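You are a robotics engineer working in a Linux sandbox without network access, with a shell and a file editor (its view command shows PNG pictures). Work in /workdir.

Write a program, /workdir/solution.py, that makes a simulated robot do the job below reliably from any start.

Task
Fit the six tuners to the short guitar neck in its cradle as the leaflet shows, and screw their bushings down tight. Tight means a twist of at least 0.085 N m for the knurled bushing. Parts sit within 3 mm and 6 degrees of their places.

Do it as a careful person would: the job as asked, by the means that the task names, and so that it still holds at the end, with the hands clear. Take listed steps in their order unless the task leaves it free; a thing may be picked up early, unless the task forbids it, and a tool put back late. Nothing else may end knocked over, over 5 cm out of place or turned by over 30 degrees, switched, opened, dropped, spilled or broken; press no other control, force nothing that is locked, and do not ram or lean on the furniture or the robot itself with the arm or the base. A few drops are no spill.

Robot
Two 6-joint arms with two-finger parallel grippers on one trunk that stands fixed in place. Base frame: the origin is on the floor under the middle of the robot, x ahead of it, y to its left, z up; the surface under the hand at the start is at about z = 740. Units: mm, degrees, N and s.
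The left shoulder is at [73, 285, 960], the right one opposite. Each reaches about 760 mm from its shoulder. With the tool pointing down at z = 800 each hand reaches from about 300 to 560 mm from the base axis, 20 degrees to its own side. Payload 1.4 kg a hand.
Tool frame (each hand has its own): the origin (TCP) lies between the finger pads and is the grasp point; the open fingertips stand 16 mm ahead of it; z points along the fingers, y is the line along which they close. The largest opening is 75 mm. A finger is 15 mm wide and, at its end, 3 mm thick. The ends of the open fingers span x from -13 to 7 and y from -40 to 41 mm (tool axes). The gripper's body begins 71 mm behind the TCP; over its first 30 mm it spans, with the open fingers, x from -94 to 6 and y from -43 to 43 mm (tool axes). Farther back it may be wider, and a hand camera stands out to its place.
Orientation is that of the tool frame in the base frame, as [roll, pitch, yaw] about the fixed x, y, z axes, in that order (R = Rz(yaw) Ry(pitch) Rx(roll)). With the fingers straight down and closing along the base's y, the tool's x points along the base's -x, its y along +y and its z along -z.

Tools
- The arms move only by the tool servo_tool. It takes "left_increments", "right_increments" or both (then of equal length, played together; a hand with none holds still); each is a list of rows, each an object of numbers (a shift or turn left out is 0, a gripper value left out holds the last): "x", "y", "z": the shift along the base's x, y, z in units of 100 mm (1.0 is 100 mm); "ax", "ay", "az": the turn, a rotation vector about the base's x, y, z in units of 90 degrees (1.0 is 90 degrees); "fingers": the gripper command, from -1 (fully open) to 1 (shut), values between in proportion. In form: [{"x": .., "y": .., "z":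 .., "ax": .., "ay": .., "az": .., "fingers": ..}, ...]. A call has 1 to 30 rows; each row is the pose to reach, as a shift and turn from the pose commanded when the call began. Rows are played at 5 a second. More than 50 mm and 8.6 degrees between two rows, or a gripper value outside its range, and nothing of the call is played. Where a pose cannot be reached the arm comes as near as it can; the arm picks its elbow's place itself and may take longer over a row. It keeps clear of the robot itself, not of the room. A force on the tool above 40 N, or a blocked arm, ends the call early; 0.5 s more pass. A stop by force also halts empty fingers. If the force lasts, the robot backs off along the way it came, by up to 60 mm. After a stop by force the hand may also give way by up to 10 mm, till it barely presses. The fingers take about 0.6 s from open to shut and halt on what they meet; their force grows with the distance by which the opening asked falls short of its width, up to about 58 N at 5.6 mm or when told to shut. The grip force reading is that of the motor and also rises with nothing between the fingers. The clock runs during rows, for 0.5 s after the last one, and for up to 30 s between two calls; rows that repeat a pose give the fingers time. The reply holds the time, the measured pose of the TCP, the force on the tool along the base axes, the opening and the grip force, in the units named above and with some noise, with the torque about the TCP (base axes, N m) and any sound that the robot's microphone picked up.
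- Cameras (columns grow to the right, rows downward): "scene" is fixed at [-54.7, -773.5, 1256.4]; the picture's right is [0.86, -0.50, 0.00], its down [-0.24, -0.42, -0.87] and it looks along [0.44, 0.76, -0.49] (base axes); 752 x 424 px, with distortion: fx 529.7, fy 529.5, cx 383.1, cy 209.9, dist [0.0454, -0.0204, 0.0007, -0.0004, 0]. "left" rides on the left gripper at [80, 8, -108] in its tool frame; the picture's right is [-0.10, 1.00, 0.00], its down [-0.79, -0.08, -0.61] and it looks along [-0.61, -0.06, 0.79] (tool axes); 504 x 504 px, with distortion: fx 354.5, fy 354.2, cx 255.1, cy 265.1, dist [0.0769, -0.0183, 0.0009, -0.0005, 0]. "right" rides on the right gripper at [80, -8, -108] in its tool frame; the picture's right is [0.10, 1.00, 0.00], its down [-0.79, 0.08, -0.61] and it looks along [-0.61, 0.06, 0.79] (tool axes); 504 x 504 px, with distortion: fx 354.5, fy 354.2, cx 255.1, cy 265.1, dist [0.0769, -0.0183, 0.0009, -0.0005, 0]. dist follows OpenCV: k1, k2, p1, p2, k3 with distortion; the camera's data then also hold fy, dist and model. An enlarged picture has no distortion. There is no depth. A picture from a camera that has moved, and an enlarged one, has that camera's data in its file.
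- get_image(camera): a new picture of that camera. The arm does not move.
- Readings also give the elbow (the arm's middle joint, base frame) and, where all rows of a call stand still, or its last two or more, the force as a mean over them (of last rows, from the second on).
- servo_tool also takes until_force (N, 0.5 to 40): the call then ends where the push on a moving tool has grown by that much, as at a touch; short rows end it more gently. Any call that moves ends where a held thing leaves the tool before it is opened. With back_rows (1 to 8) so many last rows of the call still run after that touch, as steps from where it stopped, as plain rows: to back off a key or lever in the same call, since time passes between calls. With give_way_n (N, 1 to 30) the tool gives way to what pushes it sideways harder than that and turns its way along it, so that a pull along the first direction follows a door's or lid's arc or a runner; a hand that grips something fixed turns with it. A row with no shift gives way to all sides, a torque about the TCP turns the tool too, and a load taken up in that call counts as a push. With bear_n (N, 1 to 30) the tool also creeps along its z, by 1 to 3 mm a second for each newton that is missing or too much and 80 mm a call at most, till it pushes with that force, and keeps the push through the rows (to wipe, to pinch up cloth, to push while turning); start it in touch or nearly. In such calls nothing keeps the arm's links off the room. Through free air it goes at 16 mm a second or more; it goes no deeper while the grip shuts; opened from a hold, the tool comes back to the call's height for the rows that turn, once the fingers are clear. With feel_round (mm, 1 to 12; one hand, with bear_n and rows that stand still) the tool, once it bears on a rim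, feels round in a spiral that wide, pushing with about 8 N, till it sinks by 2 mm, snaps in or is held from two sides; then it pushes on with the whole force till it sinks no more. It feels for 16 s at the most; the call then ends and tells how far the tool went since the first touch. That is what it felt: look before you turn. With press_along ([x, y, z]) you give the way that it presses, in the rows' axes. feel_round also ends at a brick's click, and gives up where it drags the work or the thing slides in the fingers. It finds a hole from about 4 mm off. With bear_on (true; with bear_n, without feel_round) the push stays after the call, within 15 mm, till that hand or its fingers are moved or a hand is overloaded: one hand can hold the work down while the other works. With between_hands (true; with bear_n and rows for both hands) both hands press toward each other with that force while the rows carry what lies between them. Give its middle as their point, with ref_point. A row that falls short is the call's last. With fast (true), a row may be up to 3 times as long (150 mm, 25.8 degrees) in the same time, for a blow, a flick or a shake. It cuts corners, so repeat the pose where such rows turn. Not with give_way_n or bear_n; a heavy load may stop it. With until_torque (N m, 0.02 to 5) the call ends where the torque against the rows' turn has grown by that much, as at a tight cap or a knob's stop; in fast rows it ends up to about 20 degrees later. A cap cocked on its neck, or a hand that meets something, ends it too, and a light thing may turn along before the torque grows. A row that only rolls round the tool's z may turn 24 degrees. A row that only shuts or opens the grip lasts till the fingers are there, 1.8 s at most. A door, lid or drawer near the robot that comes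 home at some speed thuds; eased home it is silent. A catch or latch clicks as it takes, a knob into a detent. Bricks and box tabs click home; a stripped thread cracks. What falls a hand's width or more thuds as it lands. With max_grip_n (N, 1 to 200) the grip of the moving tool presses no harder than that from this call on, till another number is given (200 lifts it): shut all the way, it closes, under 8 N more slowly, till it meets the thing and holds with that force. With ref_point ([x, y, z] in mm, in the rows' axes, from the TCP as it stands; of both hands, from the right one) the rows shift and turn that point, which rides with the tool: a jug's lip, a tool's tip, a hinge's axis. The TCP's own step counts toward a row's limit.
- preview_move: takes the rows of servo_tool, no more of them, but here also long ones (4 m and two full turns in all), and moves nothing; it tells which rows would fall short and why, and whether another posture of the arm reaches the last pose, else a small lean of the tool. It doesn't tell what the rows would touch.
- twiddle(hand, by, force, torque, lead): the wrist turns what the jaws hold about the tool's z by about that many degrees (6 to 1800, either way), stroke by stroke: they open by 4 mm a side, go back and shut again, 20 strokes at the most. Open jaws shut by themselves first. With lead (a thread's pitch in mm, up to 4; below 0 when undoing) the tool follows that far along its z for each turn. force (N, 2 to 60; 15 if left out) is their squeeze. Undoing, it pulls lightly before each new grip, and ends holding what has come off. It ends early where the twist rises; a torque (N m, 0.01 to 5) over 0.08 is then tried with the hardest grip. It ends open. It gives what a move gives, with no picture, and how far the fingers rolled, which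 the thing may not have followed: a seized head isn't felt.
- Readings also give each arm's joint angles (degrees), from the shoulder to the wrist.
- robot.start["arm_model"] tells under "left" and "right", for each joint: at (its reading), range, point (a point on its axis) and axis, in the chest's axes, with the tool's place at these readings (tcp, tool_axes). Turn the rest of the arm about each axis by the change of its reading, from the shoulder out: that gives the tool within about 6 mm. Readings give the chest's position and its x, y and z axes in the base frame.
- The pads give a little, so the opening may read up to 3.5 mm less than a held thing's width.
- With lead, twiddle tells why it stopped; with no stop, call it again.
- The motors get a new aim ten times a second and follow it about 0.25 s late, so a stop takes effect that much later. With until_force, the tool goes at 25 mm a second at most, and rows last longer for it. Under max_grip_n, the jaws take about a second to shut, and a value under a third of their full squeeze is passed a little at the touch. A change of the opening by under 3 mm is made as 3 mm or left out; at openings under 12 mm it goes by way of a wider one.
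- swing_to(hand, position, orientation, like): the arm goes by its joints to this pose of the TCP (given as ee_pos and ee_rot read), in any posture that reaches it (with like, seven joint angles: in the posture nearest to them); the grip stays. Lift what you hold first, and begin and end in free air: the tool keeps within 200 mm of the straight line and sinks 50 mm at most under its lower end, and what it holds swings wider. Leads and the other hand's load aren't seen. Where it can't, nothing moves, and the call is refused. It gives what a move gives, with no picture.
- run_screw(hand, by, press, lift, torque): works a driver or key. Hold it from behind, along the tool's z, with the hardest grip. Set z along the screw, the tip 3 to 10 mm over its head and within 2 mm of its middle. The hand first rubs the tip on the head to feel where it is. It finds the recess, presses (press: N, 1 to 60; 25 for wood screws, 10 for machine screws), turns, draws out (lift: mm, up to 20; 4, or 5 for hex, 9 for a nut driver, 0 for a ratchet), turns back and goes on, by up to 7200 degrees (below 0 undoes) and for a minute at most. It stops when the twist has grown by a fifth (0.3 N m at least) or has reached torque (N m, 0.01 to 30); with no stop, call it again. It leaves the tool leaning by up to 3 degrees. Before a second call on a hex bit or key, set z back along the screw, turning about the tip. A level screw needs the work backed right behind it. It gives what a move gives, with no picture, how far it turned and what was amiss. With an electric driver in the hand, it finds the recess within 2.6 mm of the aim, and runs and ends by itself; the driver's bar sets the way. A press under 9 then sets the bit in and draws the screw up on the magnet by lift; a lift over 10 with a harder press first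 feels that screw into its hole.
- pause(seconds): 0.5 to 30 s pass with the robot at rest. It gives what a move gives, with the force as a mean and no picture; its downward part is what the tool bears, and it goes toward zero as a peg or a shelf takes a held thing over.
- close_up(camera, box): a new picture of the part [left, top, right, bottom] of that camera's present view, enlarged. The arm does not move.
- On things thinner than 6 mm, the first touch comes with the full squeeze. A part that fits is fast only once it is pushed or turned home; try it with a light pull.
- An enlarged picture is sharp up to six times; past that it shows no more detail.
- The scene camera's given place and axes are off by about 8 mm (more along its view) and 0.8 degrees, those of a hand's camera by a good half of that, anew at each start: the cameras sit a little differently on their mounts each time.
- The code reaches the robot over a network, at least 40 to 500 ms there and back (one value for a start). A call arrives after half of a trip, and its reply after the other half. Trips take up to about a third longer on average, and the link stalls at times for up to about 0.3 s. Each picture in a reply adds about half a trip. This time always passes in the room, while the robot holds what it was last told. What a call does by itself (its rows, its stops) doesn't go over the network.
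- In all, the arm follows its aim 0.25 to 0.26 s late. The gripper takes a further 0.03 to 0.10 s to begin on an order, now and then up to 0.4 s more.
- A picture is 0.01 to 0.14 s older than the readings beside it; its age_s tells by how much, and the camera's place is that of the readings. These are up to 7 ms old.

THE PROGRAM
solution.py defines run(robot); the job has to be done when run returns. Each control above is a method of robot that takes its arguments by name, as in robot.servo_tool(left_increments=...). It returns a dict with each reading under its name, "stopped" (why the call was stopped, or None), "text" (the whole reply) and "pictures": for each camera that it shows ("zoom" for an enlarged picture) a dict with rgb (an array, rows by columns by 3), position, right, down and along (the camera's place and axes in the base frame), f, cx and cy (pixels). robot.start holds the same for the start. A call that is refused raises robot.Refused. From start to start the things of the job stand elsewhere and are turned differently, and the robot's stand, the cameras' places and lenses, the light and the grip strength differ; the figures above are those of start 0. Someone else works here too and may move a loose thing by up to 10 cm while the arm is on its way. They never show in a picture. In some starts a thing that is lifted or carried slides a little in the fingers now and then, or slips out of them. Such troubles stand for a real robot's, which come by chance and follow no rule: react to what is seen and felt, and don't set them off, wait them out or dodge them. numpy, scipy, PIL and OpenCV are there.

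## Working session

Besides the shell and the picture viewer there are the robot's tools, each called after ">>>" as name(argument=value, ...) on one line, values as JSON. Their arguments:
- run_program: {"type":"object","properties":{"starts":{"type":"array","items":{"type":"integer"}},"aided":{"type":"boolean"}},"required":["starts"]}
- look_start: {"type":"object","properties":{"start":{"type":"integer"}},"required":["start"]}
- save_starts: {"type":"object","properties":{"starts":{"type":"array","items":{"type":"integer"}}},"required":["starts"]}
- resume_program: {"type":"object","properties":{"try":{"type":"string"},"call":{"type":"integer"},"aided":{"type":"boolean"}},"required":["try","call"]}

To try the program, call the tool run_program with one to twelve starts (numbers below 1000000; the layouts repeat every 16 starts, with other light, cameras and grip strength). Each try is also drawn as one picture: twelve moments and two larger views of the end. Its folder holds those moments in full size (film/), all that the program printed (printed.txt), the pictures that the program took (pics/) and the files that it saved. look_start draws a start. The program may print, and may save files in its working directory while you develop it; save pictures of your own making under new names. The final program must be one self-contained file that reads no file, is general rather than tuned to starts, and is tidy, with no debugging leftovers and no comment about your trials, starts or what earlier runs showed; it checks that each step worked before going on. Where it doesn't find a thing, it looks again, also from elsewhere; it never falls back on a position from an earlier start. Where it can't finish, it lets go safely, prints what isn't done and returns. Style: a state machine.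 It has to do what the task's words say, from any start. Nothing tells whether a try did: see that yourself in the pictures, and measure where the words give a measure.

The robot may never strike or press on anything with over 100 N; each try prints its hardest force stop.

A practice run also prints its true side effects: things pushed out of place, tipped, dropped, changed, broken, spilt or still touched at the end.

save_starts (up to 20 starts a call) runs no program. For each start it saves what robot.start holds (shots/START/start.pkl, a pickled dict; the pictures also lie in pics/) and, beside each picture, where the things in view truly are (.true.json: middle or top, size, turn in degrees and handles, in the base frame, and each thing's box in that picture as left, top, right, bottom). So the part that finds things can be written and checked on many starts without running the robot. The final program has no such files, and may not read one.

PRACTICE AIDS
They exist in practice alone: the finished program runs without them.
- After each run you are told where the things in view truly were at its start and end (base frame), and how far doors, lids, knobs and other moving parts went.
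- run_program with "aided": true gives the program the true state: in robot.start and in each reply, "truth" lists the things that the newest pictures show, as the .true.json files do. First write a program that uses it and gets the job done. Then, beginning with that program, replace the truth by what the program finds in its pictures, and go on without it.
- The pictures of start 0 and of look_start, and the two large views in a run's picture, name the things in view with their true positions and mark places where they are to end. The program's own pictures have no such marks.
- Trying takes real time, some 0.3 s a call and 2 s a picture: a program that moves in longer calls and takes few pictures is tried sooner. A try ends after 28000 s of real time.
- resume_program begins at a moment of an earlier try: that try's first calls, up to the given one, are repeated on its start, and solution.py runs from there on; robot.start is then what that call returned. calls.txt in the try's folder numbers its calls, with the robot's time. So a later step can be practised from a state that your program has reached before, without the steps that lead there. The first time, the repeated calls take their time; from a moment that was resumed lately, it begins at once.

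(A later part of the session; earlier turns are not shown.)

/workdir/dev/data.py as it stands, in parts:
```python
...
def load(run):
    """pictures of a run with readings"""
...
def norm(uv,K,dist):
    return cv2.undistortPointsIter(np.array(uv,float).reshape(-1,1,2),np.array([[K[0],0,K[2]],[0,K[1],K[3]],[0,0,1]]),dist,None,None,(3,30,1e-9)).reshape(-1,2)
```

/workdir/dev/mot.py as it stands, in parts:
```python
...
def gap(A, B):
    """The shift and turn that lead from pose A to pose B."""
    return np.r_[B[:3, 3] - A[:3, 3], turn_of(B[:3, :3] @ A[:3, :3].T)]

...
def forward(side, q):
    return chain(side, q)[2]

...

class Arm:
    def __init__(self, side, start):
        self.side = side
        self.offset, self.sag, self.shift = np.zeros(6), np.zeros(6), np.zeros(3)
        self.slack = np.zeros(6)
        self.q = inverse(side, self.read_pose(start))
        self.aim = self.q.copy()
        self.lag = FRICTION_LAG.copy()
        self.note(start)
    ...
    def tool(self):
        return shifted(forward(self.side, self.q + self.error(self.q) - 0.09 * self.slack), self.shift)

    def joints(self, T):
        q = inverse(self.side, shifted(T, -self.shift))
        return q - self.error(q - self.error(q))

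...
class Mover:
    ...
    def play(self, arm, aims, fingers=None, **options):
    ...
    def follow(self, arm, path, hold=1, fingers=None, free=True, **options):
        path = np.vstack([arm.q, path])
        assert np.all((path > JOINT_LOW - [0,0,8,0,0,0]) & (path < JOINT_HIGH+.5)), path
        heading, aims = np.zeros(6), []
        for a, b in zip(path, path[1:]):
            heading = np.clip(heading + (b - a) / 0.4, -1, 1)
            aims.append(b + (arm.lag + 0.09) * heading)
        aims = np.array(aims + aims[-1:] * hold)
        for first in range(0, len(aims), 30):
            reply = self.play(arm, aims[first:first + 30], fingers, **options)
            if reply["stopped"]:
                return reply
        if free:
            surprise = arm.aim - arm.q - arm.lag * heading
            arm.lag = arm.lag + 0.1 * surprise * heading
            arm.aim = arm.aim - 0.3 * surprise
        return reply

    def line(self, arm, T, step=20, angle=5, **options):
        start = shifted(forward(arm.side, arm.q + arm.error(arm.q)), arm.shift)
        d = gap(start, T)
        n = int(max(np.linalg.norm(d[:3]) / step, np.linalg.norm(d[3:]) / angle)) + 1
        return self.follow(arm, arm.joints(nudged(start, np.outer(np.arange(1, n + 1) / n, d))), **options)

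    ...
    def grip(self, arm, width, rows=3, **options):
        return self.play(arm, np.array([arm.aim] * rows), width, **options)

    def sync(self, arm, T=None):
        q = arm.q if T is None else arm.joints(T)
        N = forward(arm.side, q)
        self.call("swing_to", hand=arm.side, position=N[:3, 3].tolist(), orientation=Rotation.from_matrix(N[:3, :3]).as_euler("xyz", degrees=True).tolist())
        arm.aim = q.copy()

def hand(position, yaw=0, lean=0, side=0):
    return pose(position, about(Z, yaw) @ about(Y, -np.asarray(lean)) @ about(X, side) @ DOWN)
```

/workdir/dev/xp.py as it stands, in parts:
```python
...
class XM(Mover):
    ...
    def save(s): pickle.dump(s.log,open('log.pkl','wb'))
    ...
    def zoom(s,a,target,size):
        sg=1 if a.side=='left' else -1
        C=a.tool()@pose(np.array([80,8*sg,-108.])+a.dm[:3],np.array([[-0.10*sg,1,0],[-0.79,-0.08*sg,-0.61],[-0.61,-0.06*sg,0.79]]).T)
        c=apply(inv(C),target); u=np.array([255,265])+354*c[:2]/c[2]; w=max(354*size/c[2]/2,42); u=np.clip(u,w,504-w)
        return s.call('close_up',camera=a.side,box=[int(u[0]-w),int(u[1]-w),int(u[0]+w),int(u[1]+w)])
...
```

>>> resume_program(try="021_start0", call=211, aided=true)

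```text
start 0: the program crashed; ended at 365 s after 8 calls; force stops 0; side effects: tn bush4 is still touched; picture: runs/024_start0/film.png
truly, at the start (base frame, mm): short guitar neck middle [472.0, 124.0, 753.0], turned -88.0 degrees; sealed tuner middle [332.0, -445.0, 760.0], turned -9.0 degrees; sealed tuner middle [625.0, -275.0, 760.0], turned -54.0 degrees; sealed tuner middle [337.0, -310.0, 769.0], turned 180.0 degrees; sealed tuner middle [397.0, -320.0, 769.0], turned -163.0 degrees; sealed tuner middle [207.0, -170.0, 760.0], turned -8.0 degrees; sealed tuner middle [526.0, -226.0, 760.0], turned -2.0 degrees; knurled bushing middle [215.0, -1.0, 746.0], turned -2.0 degrees; knurled bushing middle [347.0, -204.0, 746.0], turned 155.0 degrees; knurled bushing middle [331.0, -257.0, 755.0], turned -41.0 degrees; knurled bushing middle [396.0, -188.0, 746.0], turned -160.0 degrees; knurled bushing middle [525.0, -289.0, 746.0], turned -42.0 degrees; tuner board middle [357.0, -285.0, 749.0], turned -90.0 degrees; neck cradle middle [317.0, 120.0, 765.0], turned -90.0 degrees; red patch lead middle [439.0, -567.0, 743.0]; tuner leaflet middle [663.0, -21.0, 873.0], turned -93.0 degrees
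truly, at the end (base frame, mm): short guitar neck middle [315.0, 111.0, 790.0], turned -90.0 degrees; sealed tuner middle [355.0, -106.0, 786.0], turned -91.0 degrees; sealed tuner middle [625.0, -275.0, 760.0], turned -54.0 degrees; sealed tuner middle [337.0, -310.0, 769.0], turned 180.0 degrees; sealed tuner middle [397.0, -320.0, 769.0], turned -163.0 degrees; sealed tuner middle [207.0, -170.0, 760.0], turned -8.0 degrees; sealed tuner middle [526.0, -226.0, 760.0], turned -2.0 degrees; knurled bushing middle [215.0, -1.0, 746.0], turned -2.0 degrees; knurled bushing middle [347.0, -204.0, 746.0], turned 155.0 degrees; knurled bushing middle [331.0, -257.0, 755.0], turned -41.0 degrees; knurled bushing middle [340.0, -105.0, 797.0], turned -94.0 degrees; knurled bushing middle [525.0, -289.0, 746.0], turned -42.0 degrees; tuner board middle [357.0, -285.0, 749.0], turned -90.0 degrees; neck cradle middle [317.0, 120.0, 765.0], turned -90.0 degrees; carton middle [317.0, 610.0, 750.0], turned 0.0 degrees; carton middle [447.0, 610.0, 749.0], turned 0.0 degrees
truly, parts that move: shipping box right front ear turns from 90 (shut) to 0 (open) degrees: -0 at the start, -0 to -0 on the way, -0 at the end
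[ 32.82  30.02 104.58  41.95   0.52  31.83]
[ 29.37  21.96 117.22  37.47   0.52  96.55]
[ 44.58  23.36 115.11  38.17   0.52 -88.23]
6 start 361.7 err [-0.33 -0.18 -0.68  0.1   0.15 -0.09] F [-0.02 -0.03  1.51] [0.02 0.03 0.01] 26.2 [('short g', [315.0, 111.0, 790.0], -90.0, 5), ('sealed ', [355.0, -106.0, 786.0], -91.0, 3), ('knurled', [340.0, -105.0, 797.0], -94.0, 3)]
Traceback (most recent call last):
  File "solution.py", line 21, in run
    sweep(z,z-.5,ya,yb,8 if k<3 else 22,fast=k>=3,hold=1); z-=.5; t=time.time()-t; look('turned %.1f'%t,at(z,yb))
    ~~~~~^^^^^^^^^^^^^^^^^^^^^^^^^^^^^^^^^^^^^^^^^^^^^^^^
  File "solution.py", line 15, in sweep
    n=int(abs(yb-ya)/step)+1; return m.follow(a,a.joints(at(np.linspace(z0,z1,n+1)[1:],np.linspace(ya,yb,n+1)[1:])),free=False,**kw)
                                     ~~~~~~~~^^^^^^^^^^^^^^^^^^^^^^^^^^^^^^^^^^^^^^^^^^^^^^^^^^^^^^^^^^^^^^^^^^^^^^^^^^^^^^^^^^^^^^^
  File "/workdir/dev/mot.py", line 170, in follow
    reply = self.play(arm, aims[first:first + 30], fingers, **options)
  File "/workdir/dev/mot.py", line 154, in play
    reply = self.call("servo_tool", **{arm.side + "_increments": rows}, **options)
  File "/workdir/dev/xp.py", line 17, in call
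    r=super().call(name,**kw); s.n+=1; s.rec(name,kw,r)
  File "/workdir/dev/mot.py", line 139, in call
    reply = getattr(self.robot, name)(**arguments)
Refused: row 1 steps farther than a row can; nothing moved
```

```bash
cd /workdir; cat runs/024_start0/printed.txt | sed "s/'short g', //; s/'sealed ', //; s/'knurled', //; s/\.0,/,/g; s/\.0\]/]/g" | cut -c1-260
```

```text
[ 32.82  30.02 104.58  41.95   0.52  31.83]
[ 29.37  21.96 117.22  37.47   0.52  96.55]
[ 44.58  23.36 115.11  38.17   0.52 -88.23]
6 start 361.7 err [-0.33 -0.18 -0.68  0.1   0.15 -0.09] F [-0.02 -0.03  1.51] [0.02 0.03 0.01] 26.2 [([315, 111, 790], -90, 5), ([355, -106, 786], -91, 3), ([340, -105, 797], -94, 3)]
Traceback (most recent call last):
  File "solution.py", line 21, in run
    sweep(z,z-.5,ya,yb,8 if k<3 else 22,fast=k>=3,hold=1); z-=.5; t=time.time()-t; look('turned %.1f'%t,at(z,yb))
    ~~~~~^^^^^^^^^^^^^^^^^^^^^^^^^^^^^^^^^^^^^^^^^^^^^^^^
  File "solution.py", line 15, in sweep
    n=int(abs(yb-ya)/step)+1; return m.follow(a,a.joints(at(np.linspace(z0,z1,n+1)[1:],np.linspace(ya,yb,n+1)[1:])),free=False,**kw)
                                     ~~~~~~~~^^^^^^^^^^^^^^^^^^^^^^^^^^^^^^^^^^^^^^^^^^^^^^^^^^^^^^^^^^^^^^^^^^^^^^^^^^^^^^^^^^^^^^^
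  File "/workdir/dev/mot.py", line 170, in follow
    reply = self.play(arm, aims[first:first + 30], fingers, **options)
  File "/workdir/dev/mot.py", line 154, in play
    reply = self.call("servo_tool", **{arm.side + "_increments": rows}, **options)
  File "/workdir/dev/xp.py", line 17, in call
    r=super().call(name,**kw); s.n+=1; s.rec(name,kw,r)
  File "/workdir/dev/mot.py", line 139, in call
    reply = getattr(self.robot, name)(**arguments)
Refused: row 1 steps farther than a row can; nothing moved
```

```bash
cd /workdir; python3 - <<'E'
s=open('dev/mot.py').read()
s=s.replace('''        aims = np.array(aims + aims[-1:] * hold)
''','''        aims = subdivided(arm.side, arm.aim, aims + aims[-1:] * hold, 3 if options.get("fast") else 1)
''')
s=s.replace('''class Arm:''','''def subdivided(side, start, aims, pace):
    """Joint aims with rows put in wherever one step would be longer than a row may be."""
    rows = []
    for a, b in zip([start, *aims], aims):
        step = gap(forward(side, a), forward(side, b))
        count = int(max(np.linalg.norm(step[:3]) / 47, np.linalg.norm(step[3:]) / 8.3) / pace) + 1
        rows.extend(np.linspace(a, b, count + 1)[1:])
    return np.array(rows)

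class Arm:''')
open('dev/mot.py','w').write(s)
E
```

```text
(no output)
```

>>> resume_program(try="021_start0", call=211, aided=true)

```text
start 0: the program ran to its end; ended at 452 s after 53 calls; force stops 0; side effects: none; picture: runs/025_start0/film.png
truly, at the start (base frame, mm): short guitar neck middle [472.0, 124.0, 753.0], turned -88.0 degrees; sealed tuner middle [332.0, -445.0, 760.0], turned -9.0 degrees; sealed tuner middle [625.0, -275.0, 760.0], turned -54.0 degrees; sealed tuner middle [337.0, -310.0, 769.0], turned 180.0 degrees; sealed tuner middle [397.0, -320.0, 769.0], turned -163.0 degrees; sealed tuner middle [207.0, -170.0, 760.0], turned -8.0 degrees; sealed tuner middle [526.0, -226.0, 760.0], turned -2.0 degrees; knurled bushing middle [215.0, -1.0, 746.0], turned -2.0 degrees; knurled bushing middle [347.0, -204.0, 746.0], turned 155.0 degrees; knurled bushing middle [331.0, -257.0, 755.0], turned -41.0 degrees; knurled bushing middle [396.0, -188.0, 746.0], turned -160.0 degrees; knurled bushing middle [525.0, -289.0, 746.0], turned -42.0 degrees; tuner board middle [357.0, -285.0, 749.0], turned -90.0 degrees; neck cradle middle [317.0, 120.0, 765.0], turned -90.0 degrees; red patch lead middle [439.0, -567.0, 743.0]; tuner leaflet middle [663.0, -21.0, 873.0], turned -93.0 degrees
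truly, at the end (base frame, mm): short guitar neck middle [316.0, 111.0, 790.0], turned -90.0 degrees; sealed tuner middle [355.0, -107.0, 786.0], turned -94.0 degrees; sealed tuner middle [625.0, -275.0, 760.0], turned -54.0 degrees; sealed tuner middle [337.0, -310.0, 769.0], turned 180.0 degrees; sealed tuner middle [397.0, -320.0, 769.0], turned -163.0 degrees; sealed tuner middle [207.0, -170.0, 760.0], turned -8.0 degrees; sealed tuner middle [526.0, -226.0, 760.0], turned -2.0 degrees; knurled bushing middle [215.0, -1.0, 746.0], turned -2.0 degrees; knurled bushing middle [347.0, -204.0, 746.0], turned 155.0 degrees; knurled bushing middle [331.0, -257.0, 755.0], turned -41.0 degrees; knurled bushing middle [340.0, -106.0, 793.0], turned -178.0 degrees; knurled bushing middle [525.0, -289.0, 746.0], turned -42.0 degrees; tuner board middle [357.0, -285.0, 749.0], turned -90.0 degrees; neck cradle middle [317.0, 119.0, 765.0], turned -90.0 degrees; carton middle [317.0, 610.0, 750.0], turned 0.0 degrees; carton middle [447.0, 610.0, 749.0], turned 0.0 degrees
truly, parts that move: shipping box right front ear turns from 90 (shut) to 0 (open) degrees: -0 at the start, -0 to -0 on the way, -0 at the end
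  3.  -1.6] [-0.05  0.02 -0.03] 26.0 [('short g', [315.0, 112.0, 790.0], -90.0, 5), ('sealed ', [355.0, -106.0, 787.0], -94.0, 3), ('knurled', [339.0, -105.0, 795.0], 3.0, 3)]
27 turned 5.1 407.5 err [-0.37 -0.57  0.37  0.25 -0.29  0.36] F [3.1 0.3 0.2] [ 0.03 -0.07  0.03] 13.1 [('short g', [316.0, 112.0, 790.0], -90.0, 5), ('sealed ', [356.0, -106.0, 786.0], -94.0, 1), ('knurled', [340.0, -105.0, 794.0], 153.0, 1)]
30 start 411.8 err [-0.54 -1.06  1.58  0.18 -0.49 -0.64] F [ 3.1  2.5 -1.1] [-0.04  0.01  0.  ] 26.0 [('short g', [315.0, 112.0, 790.0], -90.0, 5), ('sealed ', [355.0, -106.0, 786.0], -94.0, 3), ('knurled', [340.0, -105.0, 795.0], 153.0, 3)]
33 turned 5.0 417.4 err [-0.45  0.21  0.78  0.31 -0.16  0.36] F [3.3 2.4 0.1] [-0.05 -0.02  0.03] 13.1 [('short g', [315.0, 112.0, 790.0], -90.0, 5), ('sealed ', [356.0, -106.0, 786.0], -94.0, 1), ('knurled', [341.0, -105.0, 794.0], -57.0, 1)]
36 start 421.8 err [ 0.06 -1.52  1.84 -0.1  -0.36 -0.64] F [ 3.2  2.3 -0.6] [-0.02  0.05 -0.02] 26.0 [('short g', [315.0, 112.0, 790.0], -90.0, 5), ('sealed ', [355.0, -106.0, 787.0], -94.0, 4), ('knurled', [339.0, -105.0, 794.0], -57.0, 4)]
39 turned 4.4 427.4 err [ 0.13 -0.62  0.91  0.39 -0.03  0.45] F [2.9 0.4 0.3] [-0.03 -0.05  0.04] 13.1 [('short g', [316.0, 112.0, 790.0], -90.0, 4), ('sealed ', [356.0, -106.0, 786.0], -94.0, 2), ('knurled', [340.0, -105.0, 793.0], 93.0, 2)]
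42 start 432.0 err [ 0.76 -1.73  1.89 -0.21 -0.63 -0.12] F [ 2.5  2.6 -0.7] [-0.06  0.03 -0.03] 26.0 [('short g', [315.0, 112.0, 790.0], -90.0, 5), ('sealed ', [355.0, -106.0, 787.0], -94.0, 4), ('knurled', [339.0, -105.0, 794.0], 94.0, 4)]
45 turned 4.3 437.6 err [-0.37  1.04  0.84  0.9  -0.07  0.22] F [2.7 2.1 0.2] [ 0.01 -0.06  0.02] 12.9 [('short g', [316.0, 112.0, 790.0], -90.0, 1), ('sealed ', [356.0, -106.0, 786.0], -94.0, 1), ('knurled', [341.0, -105.0, 793.0], -117.0, 1)]
48 start 442.0 err [-1.01 -0.7   1.82 -0.04 -0.58 -0.73] F [ 2.6  2.7 -2.1] [-0.02  0.09 -0.02] 26.0 [('short g', [315.0, 112.0, 790.0], -90.0, 4), ('sealed ', [355.0, -106.0, 787.0], -94.0, 3), ('knurled', [340.0, -105.0, 793.0], -117.0, 3)]
   50 servo_tool stopped stopped in row 11 (right hand): the held thing left the tool; the commanded pose is now the measured one | 
51 turned 4.3 448.0 err [-3.98  9.6   4.23  2.94  1.02  0.58] F [-2.3 -0.4  0.6] [-0.04 -0.01 -0.03] 0.0 [('short g', [316.0, 111.0, 790.0], -90.0, 0), ('sealed ', [356.0, -107.0, 785.0], -94.0, 0), ('knurled', [341.0, -106.0, 792.0], -178.0, 0)]
```

```bash
cd /workdir; cat runs/025_start0/printed.txt | sed "s/'short g', //; s/'sealed ', //; s/'knurled', //; s/\.0,/,/g; s/\.0\]/]/g" | cut -c1-260
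```

```text
[ 32.82  30.02 104.58  41.95   0.52  31.83]
[ 29.37  21.96 117.22  37.47   0.52  96.55]
[ 44.58  23.36 115.11  38.17   0.52 -88.23]
6 start 361.7 err [-0.44 -0.38 -0.1   0.24  0.16  0.  ] F [ 0.01 -0.11  1.52] [0.02 0.03 0.04] 26.2 [([315, 111, 790], -90, 5), ([355, -106, 786], -91, 3), ([340, -105, 797], -94, 3)]
9 turned 9.4 370.9 err [-0.27 -1.18 -0.11  0.12 -0.2  -0.23] F [ 2.6  2.6 -0.7] [ 0.02 -0.07  0.  ] 13.1 [([315, 112, 791], -90, 5), ([355, -106, 787], -95, 2), ([340, -105, 797], 62, 2)]
12 start 375.2 err [-0.85 -0.85  0.79  0.31 -0.34 -0.75] F [ 3.5  2.9 -0.4] [-0.01  0.02 -0.05] 26.2 [([315, 112, 790], -90, 5), ([355, -106, 787], -93, 3), ([339, -105, 796], 63, 3)]
15 turned 9.1 384.3 err [-0.37  0.31  0.31  0.01 -0.12 -0.12] F [0.2 0.  0.4] [ 0.02 -0.04  0.03] 13.1 [([315, 112, 790], -90, 5), ([355, -106, 786], -94, 2), ([340, -104, 796], -148, 2)]
18 start 388.7 err [-1.58 -0.03  1.21  0.29 -0.36 -0.75] F [ 2.9  3.  -2. ] [-0.03  0.08 -0.03] 26.0 [([315, 112, 790], -90, 5), ([355, -106, 787], -94, 4), ([339, -105, 796], -147, 4)]
21 turned 9.2 397.7 err [ 0.01 -0.52  0.76  0.06 -0.12 -0.03] F [ 2.6 -0.7  0.3] [0.02 0.02 0.05] 13.1 [([315, 112, 790], -90, 5), ([355, -106, 786], -94, 2), ([340, -104, 795], 2, 2)]
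24 start 402.1 err [-1.14 -1.54  0.64  0.28 -0.43 -0.64] F [ 3.   3.  -1.6] [-0.05  0.02 -0.03] 26.0 [([315, 112, 790], -90, 5), ([355, -106, 787], -94, 3), ([339, -105, 795], 3, 3)]
27 turned 5.1 407.5 err [-0.37 -0.57  0.37  0.25 -0.29  0.36] F [3.1 0.3 0.2] [ 0.03 -0.07  0.03] 13.1 [([316, 112, 790], -90, 5), ([356, -106, 786], -94, 1), ([340, -105, 794], 153, 1)]
30 start 411.8 err [-0.54 -1.06  1.58  0.18 -0.49 -0.64] F [ 3.1  2.5 -1.1] [-0.04  0.01  0.  ] 26.0 [([315, 112, 790], -90, 5), ([355, -106, 786], -94, 3), ([340, -105, 795], 153, 3)]
33 turned 5.0 417.4 err [-0.45  0.21  0.78  0.31 -0.16  0.36] F [3.3 2.4 0.1] [-0.05 -0.02  0.03] 13.1 [([315, 112, 790], -90, 5), ([356, -106, 786], -94, 1), ([341, -105, 794], -57, 1)]
36 start 421.8 err [ 0.06 -1.52  1.84 -0.1  -0.36 -0.64] F [ 3.2  2.3 -0.6] [-0.02  0.05 -0.02] 26.0 [([315, 112, 790], -90, 5), ([355, -106, 787], -94, 4), ([339, -105, 794], -57, 4)]
39 turned 4.4 427.4 err [ 0.13 -0.62  0.91  0.39 -0.03  0.45] F [2.9 0.4 0.3] [-0.03 -0.05  0.04] 13.1 [([316, 112, 790], -90, 4), ([356, -106, 786], -94, 2), ([340, -105, 793], 93, 2)]
42 start 432.0 err [ 0.76 -1.73  1.89 -0.21 -0.63 -0.12] F [ 2.5  2.6 -0.7] [-0.06  0.03 -0.03] 26.0 [([315, 112, 790], -90, 5), ([355, -106, 787], -94, 4), ([339, -105, 794], 94, 4)]
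45 turned 4.3 437.6 err [-0.37  1.04  0.84  0.9  -0.07  0.22] F [2.7 2.1 0.2] [ 0.01 -0.06  0.02] 12.9 [([316, 112, 790], -90, 1), ([356, -106, 786], -94, 1), ([341, -105, 793], -117, 1)]
48 start 442.0 err [-1.01 -0.7   1.82 -0.04 -0.58 -0.73] F [ 2.6  2.7 -2.1] [-0.02  0.09 -0.02] 26.0 [([315, 112, 790], -90, 4), ([355, -106, 787], -94, 3), ([340, -105, 793], -117, 3)]
   50 servo_tool stopped stopped in row 11 (right hand): the held thing left the tool; the commanded pose is now the measured one | 
51 turned 4.3 448.0 err [-3.98  9.6   4.23  2.94  1.02  0.58] F [-2.3 -0.4  0.6] [-0.04 -0.01 -0.03] 0.0 [([316, 111, 790], -90, 0), ([356, -107, 785], -94, 0), ([341, -106, 792], -178, 0)]
```

```bash
cd /workdir
cat > solution.py <<'E'
import sys,os,time
sys.path.insert(0,'/workdir/dev')
from xp import *
def run(robot):
    m=XM(robot); a=m.R; l=m.L
    for x in(a,l): x.lag=np.array([0.1,0.35,0.27,0.8,0.5,0.7])
    tr=lambda v,p,d=30:[(t['centre'],t['yaw'],t['tilt']) for t in v if np.linalg.norm(np.array(t['centre'])-p)<d or 'cradle' in t['name']]
    P=np.array([340.,-106.,788.8])
    at=lambda z,yaw:hand(P+np.multiply.outer(z+16+0*np.asarray(yaw),Z),yaw)
    def look(tag,T):
        r=m.zoom(a,P+[0,0,6],45); print(m.n,tag,'err',gap(T,a.tool())[[0,1,2,5]],'lag6 %.2f'%(a.aim-a.q)[5],'F',a.force,a.torque,a.width,m.last['right_grip_force'],tr(r['truth'],P))
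    m.sync(a); ya=136.8; z=3.5; m.line(a,at(z,ya+2),hold=2); m.grip(a,0,4,max_grip_n=200)
    for d in [0,15,30,40,46,52,56,60,64,68,72,76,80,84,88,92,96,100,106,112,120]:
        q=a.joints(at(z,ya-d)); h=np.array([0,0,0,0,0,.7]); r=m.play(a,subdivided('right',a.aim,[q+h,q+h],1)); look(d,at(z,ya-d))
        if r['stopped']: break
    m.save()
E
```

```text
(no output)
```

>>> resume_program(try="025_start0", call=259, aided=true)

```text
start 0: the program ran to its end; ended at 475 s after 45 calls; force stops 0; side effects: tn bush4 is still touched; picture: runs/026_start0/film.png
truly, at the start (base frame, mm): short guitar neck middle [472.0, 124.0, 753.0], turned -88.0 degrees; sealed tuner middle [332.0, -445.0, 760.0], turned -9.0 degrees; sealed tuner middle [625.0, -275.0, 760.0], turned -54.0 degrees; sealed tuner middle [337.0, -310.0, 769.0], turned 180.0 degrees; sealed tuner middle [397.0, -320.0, 769.0], turned -163.0 degrees; sealed tuner middle [207.0, -170.0, 760.0], turned -8.0 degrees; sealed tuner middle [526.0, -226.0, 760.0], turned -2.0 degrees; knurled bushing middle [215.0, -1.0, 746.0], turned -2.0 degrees; knurled bushing middle [347.0, -204.0, 746.0], turned 155.0 degrees; knurled bushing middle [331.0, -257.0, 755.0], turned -41.0 degrees; knurled bushing middle [396.0, -188.0, 746.0], turned -160.0 degrees; knurled bushing middle [525.0, -289.0, 746.0], turned -42.0 degrees; tuner board middle [357.0, -285.0, 749.0], turned -90.0 degrees; neck cradle middle [317.0, 120.0, 765.0], turned -90.0 degrees; red patch lead middle [439.0, -567.0, 743.0]; tuner leaflet middle [663.0, -21.0, 873.0], turned -93.0 degrees
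truly, at the end (base frame, mm): short guitar neck middle [316.0, 112.0, 790.0], turned -90.0 degrees; sealed tuner middle [355.0, -106.0, 786.0], turned -95.0 degrees; sealed tuner middle [625.0, -275.0, 760.0], turned -54.0 degrees; sealed tuner middle [337.0, -310.0, 769.0], turned 180.0 degrees; sealed tuner middle [397.0, -320.0, 769.0], turned -163.0 degrees; sealed tuner middle [207.0, -170.0, 760.0], turned -8.0 degrees; sealed tuner middle [526.0, -226.0, 760.0], turned -2.0 degrees; knurled bushing middle [347.0, -204.0, 746.0], turned 155.0 degrees; knurled bushing middle [331.0, -257.0, 755.0], turned -41.0 degrees; knurled bushing middle [340.0, -105.0, 793.0], turned 134.0 degrees; knurled bushing middle [525.0, -289.0, 746.0], turned -42.0 degrees; tuner board middle [357.0, -285.0, 749.0], turned -90.0 degrees; neck cradle middle [317.0, 120.0, 765.0], turned -90.0 degrees; carton middle [317.0, 610.0, 750.0], turned 0.0 degrees; tuner leaflet middle [663.0, -21.0, 873.0], turned -93.0 degrees; shipping box right front ear middle [268.0, 719.0, 741.0], turned to -0.0 degrees (shut 90.0, open 0.0)
truly, parts that move: shipping box right front ear turns from 90 (shut) to 0 (open) degrees: -0 at the start, -0 to -0 on the way, -0 at the end
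.0], -94.0, 2), ([340.0, -105.0, 793.0], 178.0, 2), ([317.0, 120.0, 765.0], -90.0, 0)]
23 68 err [-0.37  0.05 -0.26  1.17] lag6 1.59 F [ 0.5 -0.1 -0.7] [0.06 0.05 0.21] 12.4 57.7 [([355.0, -106.0, 786.0], -94.0, 2), ([340.0, -105.0, 793.0], 174.0, 2), ([317.0, 120.0, 765.0], -90.0, 0)]
25 72 err [-0.79 -0.49 -0.5   1.57] lag6 1.96 F [-2.  -3.1 -0.4] [ 0.04 -0.04  0.29] 12.4 57.7 [([355.0, -106.0, 786.0], -94.0, 2), ([340.0, -105.0, 793.0], 171.0, 2), ([317.0, 120.0, 765.0], -90.0, 0)]
27 76 err [-0.23 -0.14 -0.01  1.67] lag6 2.08 F [-2.8 -3.4 -1.1] [ 0.08 -0.04  0.28] 12.4 58.6 [([355.0, -106.0, 787.0], -94.0, 2), ([340.0, -105.0, 793.0], 167.0, 2), ([317.0, 120.0, 765.0], -90.0, 0)]
29 80 err [-0.11 -0.37 -0.43  1.77] lag6 2.21 F [-3.2 -1.6 -0.3] [-0.02 -0.01  0.31] 12.4 57.7 [([355.0, -106.0, 787.0], -95.0, 2), ([340.0, -105.0, 793.0], 164.0, 2), ([317.0, 120.0, 765.0], -90.0, 0)]
31 84 err [-0.56 -0.23 -0.76  1.78] lag6 2.07 F [-2.5 -3.1  0. ] [0.06 0.04 0.32] 12.4 58.1 [([355.0, -106.0, 786.0], -95.0, 2), ([340.0, -105.0, 793.0], 161.0, 2), ([317.0, 120.0, 765.0], -90.0, 0)]
33 88 err [ 0.58 -0.44 -0.91  2.08] lag6 2.53 F [-3.9 -3.9 -0.5] [ 0.13 -0.02  0.34] 12.4 58.2 [([355.0, -106.0, 786.0], -95.0, 2), ([340.0, -105.0, 793.0], 157.0, 2), ([317.0, 120.0, 765.0], -90.0, 0)]
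35 92 err [ 0.45 -0.51 -0.88  2.18] lag6 2.60 F [-2.7 -2.7 -0.6] [0.05 0.01 0.39] 12.4 57.6 [([355.0, -106.0, 786.0], -95.0, 2), ([340.0, -105.0, 793.0], 154.0, 2), ([317.0, 120.0, 765.0], -90.0, 0)]
37 96 err [ 0.77 -1.02 -0.93  2.39] lag6 3.00 F [-4.2 -3.6  0.3] [ 0.13 -0.02  0.42] 12.4 57.8 [([355.0, -106.0, 786.0], -95.0, 1), ([340.0, -105.0, 793.0], 151.0, 1), ([317.0, 120.0, 765.0], -90.0, 0)]
39 100 err [ 0.62 -1.   -0.88  2.69] lag6 3.24 F [4.4 2.8 1.5] [0.03 0.07 0.42] 12.4 57.8 [([355.0, -106.0, 786.0], -95.0, 2), ([340.0, -105.0, 793.0], 148.0, 2), ([317.0, 120.0, 765.0], -90.0, 0)]
41 106 err [ 0.47 -0.9  -0.93  2.9 ] lag6 3.38 F [-1.4 -1.7 -0.2] [0.12 0.02 0.46] 12.4 57.6 [([355.0, -106.0, 786.0], -95.0, 2), ([340.0, -105.0, 793.0], 144.0, 2), ([317.0, 120.0, 765.0], -90.0, 0)]
43 112 err [ 0.64 -0.62 -0.8   3.11] lag6 3.53 F [ 3.7  1.8 -0.5] [0.04 0.03 0.52] 12.4 58.1 [([355.0, -106.0, 786.0], -95.0, 2), ([340.0, -105.0, 793.0], 139.0, 2), ([317.0, 120.0, 765.0], -90.0, 0)]
45 120 err [ 0.59 -1.   -1.36  3.12] lag6 3.63 F [3.9 1.5 2.9] [0.12 0.03 0.53] 12.7 57.8 [([355.0, -106.0, 786.0], -95.0, 2), ([340.0, -105.0, 793.0], 134.0, 2), ([317.0, 120.0, 765.0], -90.0, 0)]
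```

```bash
cd /workdir; cat runs/026_start0/printed.txt | sed "s/\.0,/,/g; s/\.0\]/]/g" | cut -c1-260
```

```text
5 0 err [-1.47 -0.81 -0.07 -0.16] lag6 0.50 F [-0.3 -0.3 -0.3] [0.03 0.02 0.07] 12.4 58.1 [([355, -106, 786], -94, 3), ([340, -105, 793], -119, 3), ([317, 120, 765], -90, 0)]
7 15 err [-1.41 -0.09 -0.47  0.46] lag6 1.03 F [-1.9 -4.4 -0.3] [ 0.21 -0.02  0.09] 12.4 57.9 [([355, -106, 786], -94, 3), ([340, -105, 793], -134, 3), ([317, 120, 765], -90, 0)]
9 30 err [-1.33  0.61 -0.27  0.59] lag6 1.00 F [-3.9 -4.1 -1.4] [0.2  0.   0.09] 12.4 57.8 [([355, -106, 787], -94, 2), ([340, -105, 793], -149, 2), ([317, 120, 765], -90, 0)]
11 40 err [-0.96  0.25 -0.35  0.47] lag6 0.98 F [-3.1 -2.6 -1.2] [ 0.14 -0.02  0.05] 12.4 58.3 [([355, -106, 786], -94, 2), ([340, -105, 793], -159, 2), ([317, 120, 765], -90, 0)]
13 46 err [-0.66  0.1   0.08  0.47] lag6 1.02 F [-3.9 -4.2 -1.6] [ 0.13 -0.01  0.12] 12.4 57.9 [([355, -106, 787], -94, 2), ([340, -105, 793], -165, 2), ([317, 120, 765], -90, 0)]
15 52 err [-0.86  0.29  0.04  0.76] lag6 1.24 F [-3.5 -4.3  1. ] [0.08 0.02 0.14] 12.4 58.3 [([355, -106, 787], -94, 2), ([340, -105, 793], -170, 2), ([317, 120, 765], -90, 0)]
17 56 err [-1.01  0.65 -0.12  0.67] lag6 1.07 F [-2.9 -3.  -0.7] [0.16 0.01 0.17] 12.4 57.9 [([355, -106, 787], -94, 2), ([340, -105, 793], -174, 2), ([317, 120, 765], -90, 0)]
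19 60 err [-0.48  0.28 -0.25  0.97] lag6 1.39 F [-3.8 -4.2 -0.5] [0.19 0.   0.16] 12.4 58.6 [([355, -106, 787], -94, 2), ([340, -105, 793], -178, 2), ([317, 120, 765], -90, 0)]
21 64 err [-0.78 -0.19 -0.25  1.07] lag6 1.48 F [-3.3 -3.4  0.2] [0.05 0.02 0.2 ] 12.4 57.7 [([355, -106, 787], -94, 2), ([340, -105, 793], 178, 2), ([317, 120, 765], -90, 0)]
23 68 err [-0.37  0.05 -0.26  1.17] lag6 1.59 F [ 0.5 -0.1 -0.7] [0.06 0.05 0.21] 12.4 57.7 [([355, -106, 786], -94, 2), ([340, -105, 793], 174, 2), ([317, 120, 765], -90, 0)]
25 72 err [-0.79 -0.49 -0.5   1.57] lag6 1.96 F [-2.  -3.1 -0.4] [ 0.04 -0.04  0.29] 12.4 57.7 [([355, -106, 786], -94, 2), ([340, -105, 793], 171, 2), ([317, 120, 765], -90, 0)]
27 76 err [-0.23 -0.14 -0.01  1.67] lag6 2.08 F [-2.8 -3.4 -1.1] [ 0.08 -0.04  0.28] 12.4 58.6 [([355, -106, 787], -94, 2), ([340, -105, 793], 167, 2), ([317, 120, 765], -90, 0)]
29 80 err [-0.11 -0.37 -0.43  1.77] lag6 2.21 F [-3.2 -1.6 -0.3] [-0.02 -0.01  0.31] 12.4 57.7 [([355, -106, 787], -95, 2), ([340, -105, 793], 164, 2), ([317, 120, 765], -90, 0)]
31 84 err [-0.56 -0.23 -0.76  1.78] lag6 2.07 F [-2.5 -3.1  0. ] [0.06 0.04 0.32] 12.4 58.1 [([355, -106, 786], -95, 2), ([340, -105, 793], 161, 2), ([317, 120, 765], -90, 0)]
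33 88 err [ 0.58 -0.44 -0.91  2.08] lag6 2.53 F [-3.9 -3.9 -0.5] [ 0.13 -0.02  0.34] 12.4 58.2 [([355, -106, 786], -95, 2), ([340, -105, 793], 157, 2), ([317, 120, 765], -90, 0)]
35 92 err [ 0.45 -0.51 -0.88  2.18] lag6 2.60 F [-2.7 -2.7 -0.6] [0.05 0.01 0.39] 12.4 57.6 [([355, -106, 786], -95, 2), ([340, -105, 793], 154, 2), ([317, 120, 765], -90, 0)]
37 96 err [ 0.77 -1.02 -0.93  2.39] lag6 3.00 F [-4.2 -3.6  0.3] [ 0.13 -0.02  0.42] 12.4 57.8 [([355, -106, 786], -95, 1), ([340, -105, 793], 151, 1), ([317, 120, 765], -90, 0)]
39 100 err [ 0.62 -1.   -0.88  2.69] lag6 3.24 F [4.4 2.8 1.5] [0.03 0.07 0.42] 12.4 57.8 [([355, -106, 786], -95, 2), ([340, -105, 793], 148, 2), ([317, 120, 765], -90, 0)]
41 106 err [ 0.47 -0.9  -0.93  2.9 ] lag6 3.38 F [-1.4 -1.7 -0.2] [0.12 0.02 0.46] 12.4 57.6 [([355, -106, 786], -95, 2), ([340, -105, 793], 144, 2), ([317, 120, 765], -90, 0)]
43 112 err [ 0.64 -0.62 -0.8   3.11] lag6 3.53 F [ 3.7  1.8 -0.5] [0.04 0.03 0.52] 12.4 58.1 [([355, -106, 786], -95, 2), ([340, -105, 793], 139, 2), ([317, 120, 765], -90, 0)]
45 120 err [ 0.59 -1.   -1.36  3.12] lag6 3.63 F [3.9 1.5 2.9] [0.12 0.03 0.53] 12.7 57.8 [([355, -106, 786], -95, 2), ([340, -105, 793], 134, 2), ([317, 120, 765], -90, 0)]
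```

```bash
cd /workdir
cat > dev/layouts.py <<'E'
import json,glob,numpy as np
def layout(n):
    out=[]
    for k in range(n,64,16):
      for f in sorted(glob.glob(f'/workdir/shots/{k}/pics/*.true.json')):
        for t in json.load(open(f))['things']:
            c=t.get('centre',t.get('middle',t.get('top')))
            if not any(o['name']==t['name'] and np.linalg.norm(np.subtract(o['c'],c))<2 for o in out): out.append(dict(t,c=c))
    return out
if __name__=='__main__':
    for n in range(16):
        L=layout(n); f=lambda k:' '.join('(%d,%d,%d|%s%s)'%(*t['c'],int(t.get('yaw',0)),(',t%d'%t['tilt']) if t.get('tilt') else '') for t in L if k in t['name'])
        print(n,'C',f('cradle'),'N',f('guitar neck'),'B',f('tuner board'),'L',f('tuner leaflet'),'\n   T',f('sealed'),'\n   U',f('bushing'))
E
python3 dev/layouts.py; python3 -c "
import sys; sys.path.insert(0,'dev')
from layouts import *
for t in layout(0): print({k:v for k,v in t.items() if k not in('box','c')})" | cut -c1-220 | grep -v -e bushing -e sealed
```

```text
0 C (317,120,765|-90) N (472,124,753|-88) B (357,-285,749|-90) L (663,-21,873|-93) 
   T (332,-445,760|-9) (625,-275,760|-54) (337,-310,769|180) (397,-320,769|-163) (207,-170,760|-8) (526,-226,760|-2) 
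   U (215,-1,746|-2) (347,-204,746|155) (331,-257,755|-41) (396,-188,746|-160) (525,-289,746|-42) (178,-236,746|95)
1 C (317,220,765|-90) N (478,216,753|-91) B (357,-185,749|-90) L  
   T (272,-192,769|171) (189,12,760|29) (337,-210,769|180) (398,-228,769|106) (287,-312,760|85) (499,-135,760|16) 
   U (204,-252,746|-144) (465,-302,746|110) (340,-163,755|-79) (423,-161,755|-30) (393,-74,746|38) (521,-220,746|137)
2 C (417,270,765|-90) N (571,246,753|-90) B  L  
   T (328,1,760|-58) (499,8,760|18) (430,-171,769|-51) (477,-160,769|-180) (434,-239,760|115) (628,-175,760|150) 
   U (480,-290,746|42) (531,-143,755|155) (447,-100,755|-135) (483,-77,755|-129) (526,-80,755|157) (620,-96,746|-178)
3 C (317,220,765|-90) N (459,227,753|-91) B (357,-185,749|-90) L  
   T (196,-18,760|94) (355,-365,760|50) (337,-210,769|180) (377,-210,769|180) (239,-285,760|-14) (518,-203,760|48) 
   U (183,-213,746|-38) (588,-266,746|62) (353,-103,746|69) (388,-73,746|-33) (391,-112,746|27) (524,-108,746|-66)
4 C (317,220,765|-90) N (473,210,753|-95) B (357,-185,749|-90) L (706,94,873|-100) 
   T (298,-286,749|47,t90) (199,-193,760|-3) (337,-210,769|-180) (377,-210,769|-180) (348,-293,760|38) (442,-146,769|128) 
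   U (241,76,746|135) (603,-213,746|156) (337,-149,755|90) (368,-110,746|100) (368,-152,755|-157) (532,-130,746|79)
5 C (417,270,765|-90) N (569,258,753|-84) B  L  
   T (393,-269,760|-50) (300,1,760|115) (437,-160,769|-180) (477,-160,769|-180) (376,-171,769|-81) (602,-109,762|-141,t23) 
   U (315,229,746|96) (708,-85,746|16) (465,-50,746|-29) (428,-106,755|-134) (504,-96,755|169) (614,-162,746|-65)
6 C (417,320,765|-90) N (529,351,753|-89) B  L  
   T (380,-188,760|0) (501,-220,760|-54) (437,-110,769|-180) (477,-110,769|-180) (292,-34,760|164) (579,-97,769|-4) 
   U (314,131,746|90) (623,30,746|-147) (525,14,746|43) (477,-49,755|90) (517,-49,755|90) (607,-25,746|-175,t180)
7 C (317,170,765|-90) N (472,176,753|-92) B (357,-235,749|-90) L  
   T (454,-398,760|-105) (227,-181,764|-40,t10) (316,-268,769|39) (377,-260,769|180) (395,-355,760|180) (471,-258,769|93) 
   U (580,-339,746|-162) (197,-245,746|-14) (337,-199,755|90) (377,-199,755|90) (410,-240,755|-99) (506,-212,746|-178,t180)
8 C (367,270,765|-90) N (523,279,753|-96) B  L  
   T (238,-4,760|7) (350,-266,760|27) (387,-160,769|180) (424,-161,769|1) (543,-242,760|177) (573,-101,760|-137) 
   U (292,38,746|-161) (234,-142,746|26) (408,-56,746|122) (459,-107,755|142) (378,-108,755|-79) (506,-56,746|-77)
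9 C (367,220,765|-90) N (491,256,753|-93) B (407,-185,749|-90) L  
   T (683,-214,760|-46) (359,-314,760|-124) (387,-210,769|180) (455,-199,769|-76) (243,-233,760|-97) (570,-195,760|55) 
   U (580,-85,746|118) (569,-5,746|122) (446,-137,755|-135) (455,-87,746|-87) (423,-97,746|-135) (492,-138,755|-21)
10 C (317,270,765|-90) N (469,261,753|-90) B (357,-135,749|-90) L  
   T (284,-257,760|161) (432,-309,760|85) (337,-160,769|-180) (377,-160,769|-180) (542,31,760|-166) (496,-64,760|88) 
   U (226,-34,746|10) (437,-203,747|73,t92) (332,-46,747|-126,t90) (399,-47,746|79) (408,-128,755|175) (513,-125,746|8)
11 C (417,120,765|-90) N (573,121,753|-90) B (457,-285,749|-90) L  
   T (586,-416,760|-143) (307,-165,760|-109) (437,-310,769|180) (477,-310,769|180) (431,-426,760|-79) (591,-323,763|165,t8) 
   U (450,-466,746|153) (315,-101,746|-145) (424,-218,747|-58,t90) (477,-249,755|90) (517,-249,755|90) (613,-221,746|170)
12 C (317,270,765|-90) N (468,258,753|-91) B (357,-135,749|-90) L  
   T (191,66,760|-4) (258,-263,760|-10) (323,-185,769|-156) (377,-160,769|-180) (529,-237,760|111) (513,-88,760|36) 
   U (180,-117,746|-30) (357,-52,746|-89) (400,-34,746|159) (370,-107,755|136) (457,-99,755|90)
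13 C (417,170,765|-90) N (566,180,753|-97) B (457,-235,749|-90) L  
   T (367,-169,769|37) (708,-308,760|125) (437,-260,769|180) (498,-284,769|72) (328,-80,760|35) (631,-204,760|-63) 
   U (759,-302,746|-97) (293,-283,746|-34) (492,-236,755|-32) (456,-154,746|-42) (517,-144,746|-85) (606,-253,746|-61)
14 C (417,120,765|-90) N (602,124,753|-92) B (457,-285,749|-90) L  
   T (291,-230,760|-25) (461,-450,760|-71) (437,-310,769|180) (477,-310,769|180) (716,-376,760|-59) (557,-310,769|180) 
   U (527,-135,746|-127) (388,-396,746|-159) (437,-249,755|90) (466,-209,746|-150) (510,-197,746|-87) (608,-308,746|-103)
15 C (367,170,765|-90) N (482,205,753|-90) B (407,-235,749|-90) L  
   T (240,-220,760|-91) (691,-235,760|57) (387,-260,769|-180) (427,-260,769|-180) (252,-78,760|13) (507,-260,769|-180) 
   U (503,-315,746|136) (255,-179,746|-153) (387,-199,755|90) (477,-198,755|-99) (449,-124,746|-171) (569,-165,746|155)
{'name': 'short guitar neck', 'centre': [472.0, 124.0, 753.0], 'size': [596.0, 75.0, 26.0], 'yaw': -88.0, 'tilt': 0, 'foot_top_z': [740.0, 766.0]}
{'name': 'tuner board', 'centre': [357.0, -285.0, 749.0], 'size': [120.0, 250.0, 18.0], 'yaw': -90.0, 'tilt': 0, 'foot_top_z': [740.0, 757.0]}
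{'name': 'neck cradle', 'centre': [317.0, 120.0, 765.0], 'size': [590.0, 90.0, 50.0], 'yaw': -90.0, 'tilt': 0, 'foot_top_z': [740.0, 790.0]}
{'name': 'red patch lead', 'centre': [439.0, -567.0, 743.0], 'corners': [[427.0, -521.0, 742.0], [419.0, -627.0, 746.0], [459.0, -627.0, 746.0], [457.0, -521.0, 742.0]], 'top_z': 746.0}
{'name': 'tuner leaflet', 'centre': [663.0, -21.0, 873.0], 'size': [420.0, 193.0, 265.0], 'yaw': -93.0, 'tilt': 0, 'foot_top_z': [740.0, 1005.0]}
```

```bash
cd /workdir; df -h . | tail -1; cat runs/019_start0/pics/129_zoom.json; echo; cat runs/016_start0/pics/086_left.json; python3 - <<'E'
import pickle,numpy as np
s=pickle.load(open('shots/0/start.pkl','rb'))
print(s.keys()); print({k:(v if k!='rgb' else v.shape) for k,v in s['pictures']['right'].items()})
for j in s['arm_model']['right']['joints'] if isinstance(s['arm_model']['right'],dict) and 'joints' in s['arm_model']['right'] else [s['arm_model']['right']]: print(j)
for n in list(range(16))+[16,17,20,22,26,29]:
    s=pickle.load(open(f'shots/{n}/start.pkl','rb')); print(n,s['left_ee_pos'],s['right_ee_pos'],s['left_ee_rot'][2],s['right_ee_rot'][2],s['chest position'])
E
```

```text
/dev/vda        252G  1.8G   80G   3% /
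{"position": [254.7, -107.6, 935.3], "right": [-0.1169, 0.993, 0.02], "down": [0.7544, 0.0756, 0.652], "along": [0.6458, 0.0913, -0.7579], "f": 1864.8, "cx": 252.3, "cy": 503.9, "age_s": 0.107}
{"position": [305.3, 191.4, 979.8], "right": [0.9935, -0.0665, 0.0922], "down": [-0.1103, -0.7613, 0.6389], "along": [0.0277, -0.6449, -0.7637], "f": 354.5, "cx": 255.1, "cy": 265.1, "fy": 354.2, "dist": [0.0769, -0.0183, 0.0009, -0.0005, 0], "model": "radial", "age_s": 0.079}dict_keys(['stopped', 'text', 'clock', 'left_ee_pos', 'left_ee_rot', 'left_wrist_force', 'left_wrist_torque', 'left_gripper_width', 'left_grip_force', 'left_joint angles', 'left_elbow', 'right_ee_pos', 'right_ee_rot', 'right_wrist_force', 'right_wrist_torque', 'right_gripper_width', 'right_grip_force', 'right_joint angles', 'right_elbow', 'chest position', 'chest axes', 'pictures', 'arm_model'])
{'position': array([ 261.8, -270.4, 1070.8]), 'right': array([-0.107 ,  0.9942,  0.0064]), 'down': array([0.7812, 0.0801, 0.6191]), 'along': array([ 0.615 ,  0.0713, -0.7853]), 'f': 354.5, 'cx': 255.1, 'cy': 265.1, 'fy': 354.2, 'dist': array([ 0.0769, -0.0183,  0.0009, -0.0005,  0.    ]), 'model': 'radial', 'age_s': 0.102, 'rgb': (504, 504, 3)}
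{'at': [6.6, 11.91, 0.0, 95.17, 72.47, 89.66, 6.15], 'range': [[-148.0, 173.0], [-88.0, 118.0], [0.0, 0.0], [2.0, 175.0], [-88.0, 88.0], [2.0, 178.0], [-118.0, 118.0]], 'point': [[60.0, -300.0, -40.9], [79.9, -297.7, 0.0], [79.9, -297.7, 0.0], [134.0, -291.4, 258.3], [384.1, -262.5, 243.7], [423.9, -257.9, 170.1], [385.0, -262.2, 134.4]], 'axis': [[0.0, 0.0, 1.0], [-0.115, 0.9934, 0.0], [0.0, 0.0, 0.0], [-0.115, 0.9934, 0.0], [-0.115, 0.9934, 0.0], [-0.9933, -0.115, -0.008], [0.0072, 0.0068, -1.0]], 'slides': [False, False, False, False, False, False, False], 'tcp': [341.9, -261.6, 3.1], 'tool_axes': [[-0.9999, -0.0078, -0.0073], [-0.0079, 0.9999, 0.0068], [0.0072, 0.0068, -1.0]]}
0 [274.2, 17.4, 963.8] [341.9, -261.7, 963.2] 179.5 -179.6 [0.0, 0.2, 960.2]
1 [268.6, 56.3, 1002.0] [239.8, -483.5, 962.0] 179.5 179.4 [0.1, -0.1, 960.1]
2 [313.7, 116.9, 984.8] [259.5, -463.9, 964.0] 179.6 179.5 [-0.1, 0.0, 959.9]
3 [261.0, 84.9, 1000.1] [339.9, -201.9, 963.2] 179.5 -179.4 [-0.0, 0.0, 959.8]
4 [267.8, 62.3, 1013.5] [247.0, -477.1, 963.9] 179.6 179.5 [0.1, 0.1, 960.1]
5 [306.0, 133.5, 1010.9] [261.5, -458.0, 963.5] 179.4 179.4 [0.1, -0.1, 960.1]
6 [321.4, 230.7, 1007.8] [282.2, -430.7, 1007.5] 179.7 179.5 [0.1, 0.0, 960.1]
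7 [272.2, 35.1, 963.4] [312.4, -241.2, 1016.5] 179.5 -179.5 [-0.0, -0.2, 960.1]
8 [290.6, 164.4, 1027.1] [269.9, -447.3, 962.7] 179.5 179.4 [-0.0, 0.0, 960.0]
9 [322.3, 90.8, 963.7] [246.9, -473.5, 1023.2] 179.5 179.4 [-0.0, 0.1, 960.1]
10 [316.2, 116.1, 963.3] [312.6, -121.3, 963.5] 179.7 -179.4 [-0.1, 0.0, 960.0]
11 [274.1, 20.4, 963.6] [313.8, -291.0, 998.1] 179.5 -179.6 [-0.0, -0.1, 960.0]
12 [293.3, 159.2, 986.4] [309.4, -127.3, 963.6] 179.6 -179.4 [0.1, 0.3, 960.0]
13 [321.7, 89.7, 963.5] [226.5, -498.5, 962.5] 179.4 179.4 [-0.0, 0.0, 960.0]
14 [273.2, 30.0, 963.4] [284.6, -274.1, 1005.9] 179.5 -179.5 [0.0, 0.1, 959.9]
15 [272.0, 39.7, 963.3] [311.0, -243.4, 963.0] 179.6 -179.4 [0.0, 0.0, 960.0]
16 [272.8, 1.9, 985.7] [333.4, -267.0, 963.3] 179.5 -179.6 [0.0, 0.1, 959.9]
17 [267.9, 51.7, 963.5] [338.8, -203.5, 985.5] 179.5 -179.4 [0.1, 0.1, 960.0]
20 [319.8, 94.8, 963.7] [299.9, -143.7, 1013.3] 179.5 -179.4 [0.0, -0.0, 960.1]
22 [354.7, 176.9, 963.2] [279.3, -429.6, 961.6] 179.6 179.4 [-0.1, -0.2, 960.0]
26 [255.4, 99.5, 1008.1] [303.5, -139.4, 1008.6] 179.6 -179.4 [0.0, -0.0, 960.0]
29 [262.5, 80.7, 997.1] [328.3, -220.1, 963.2] 179.4 -179.5 [-0.1, -0.1, 960.0]
```

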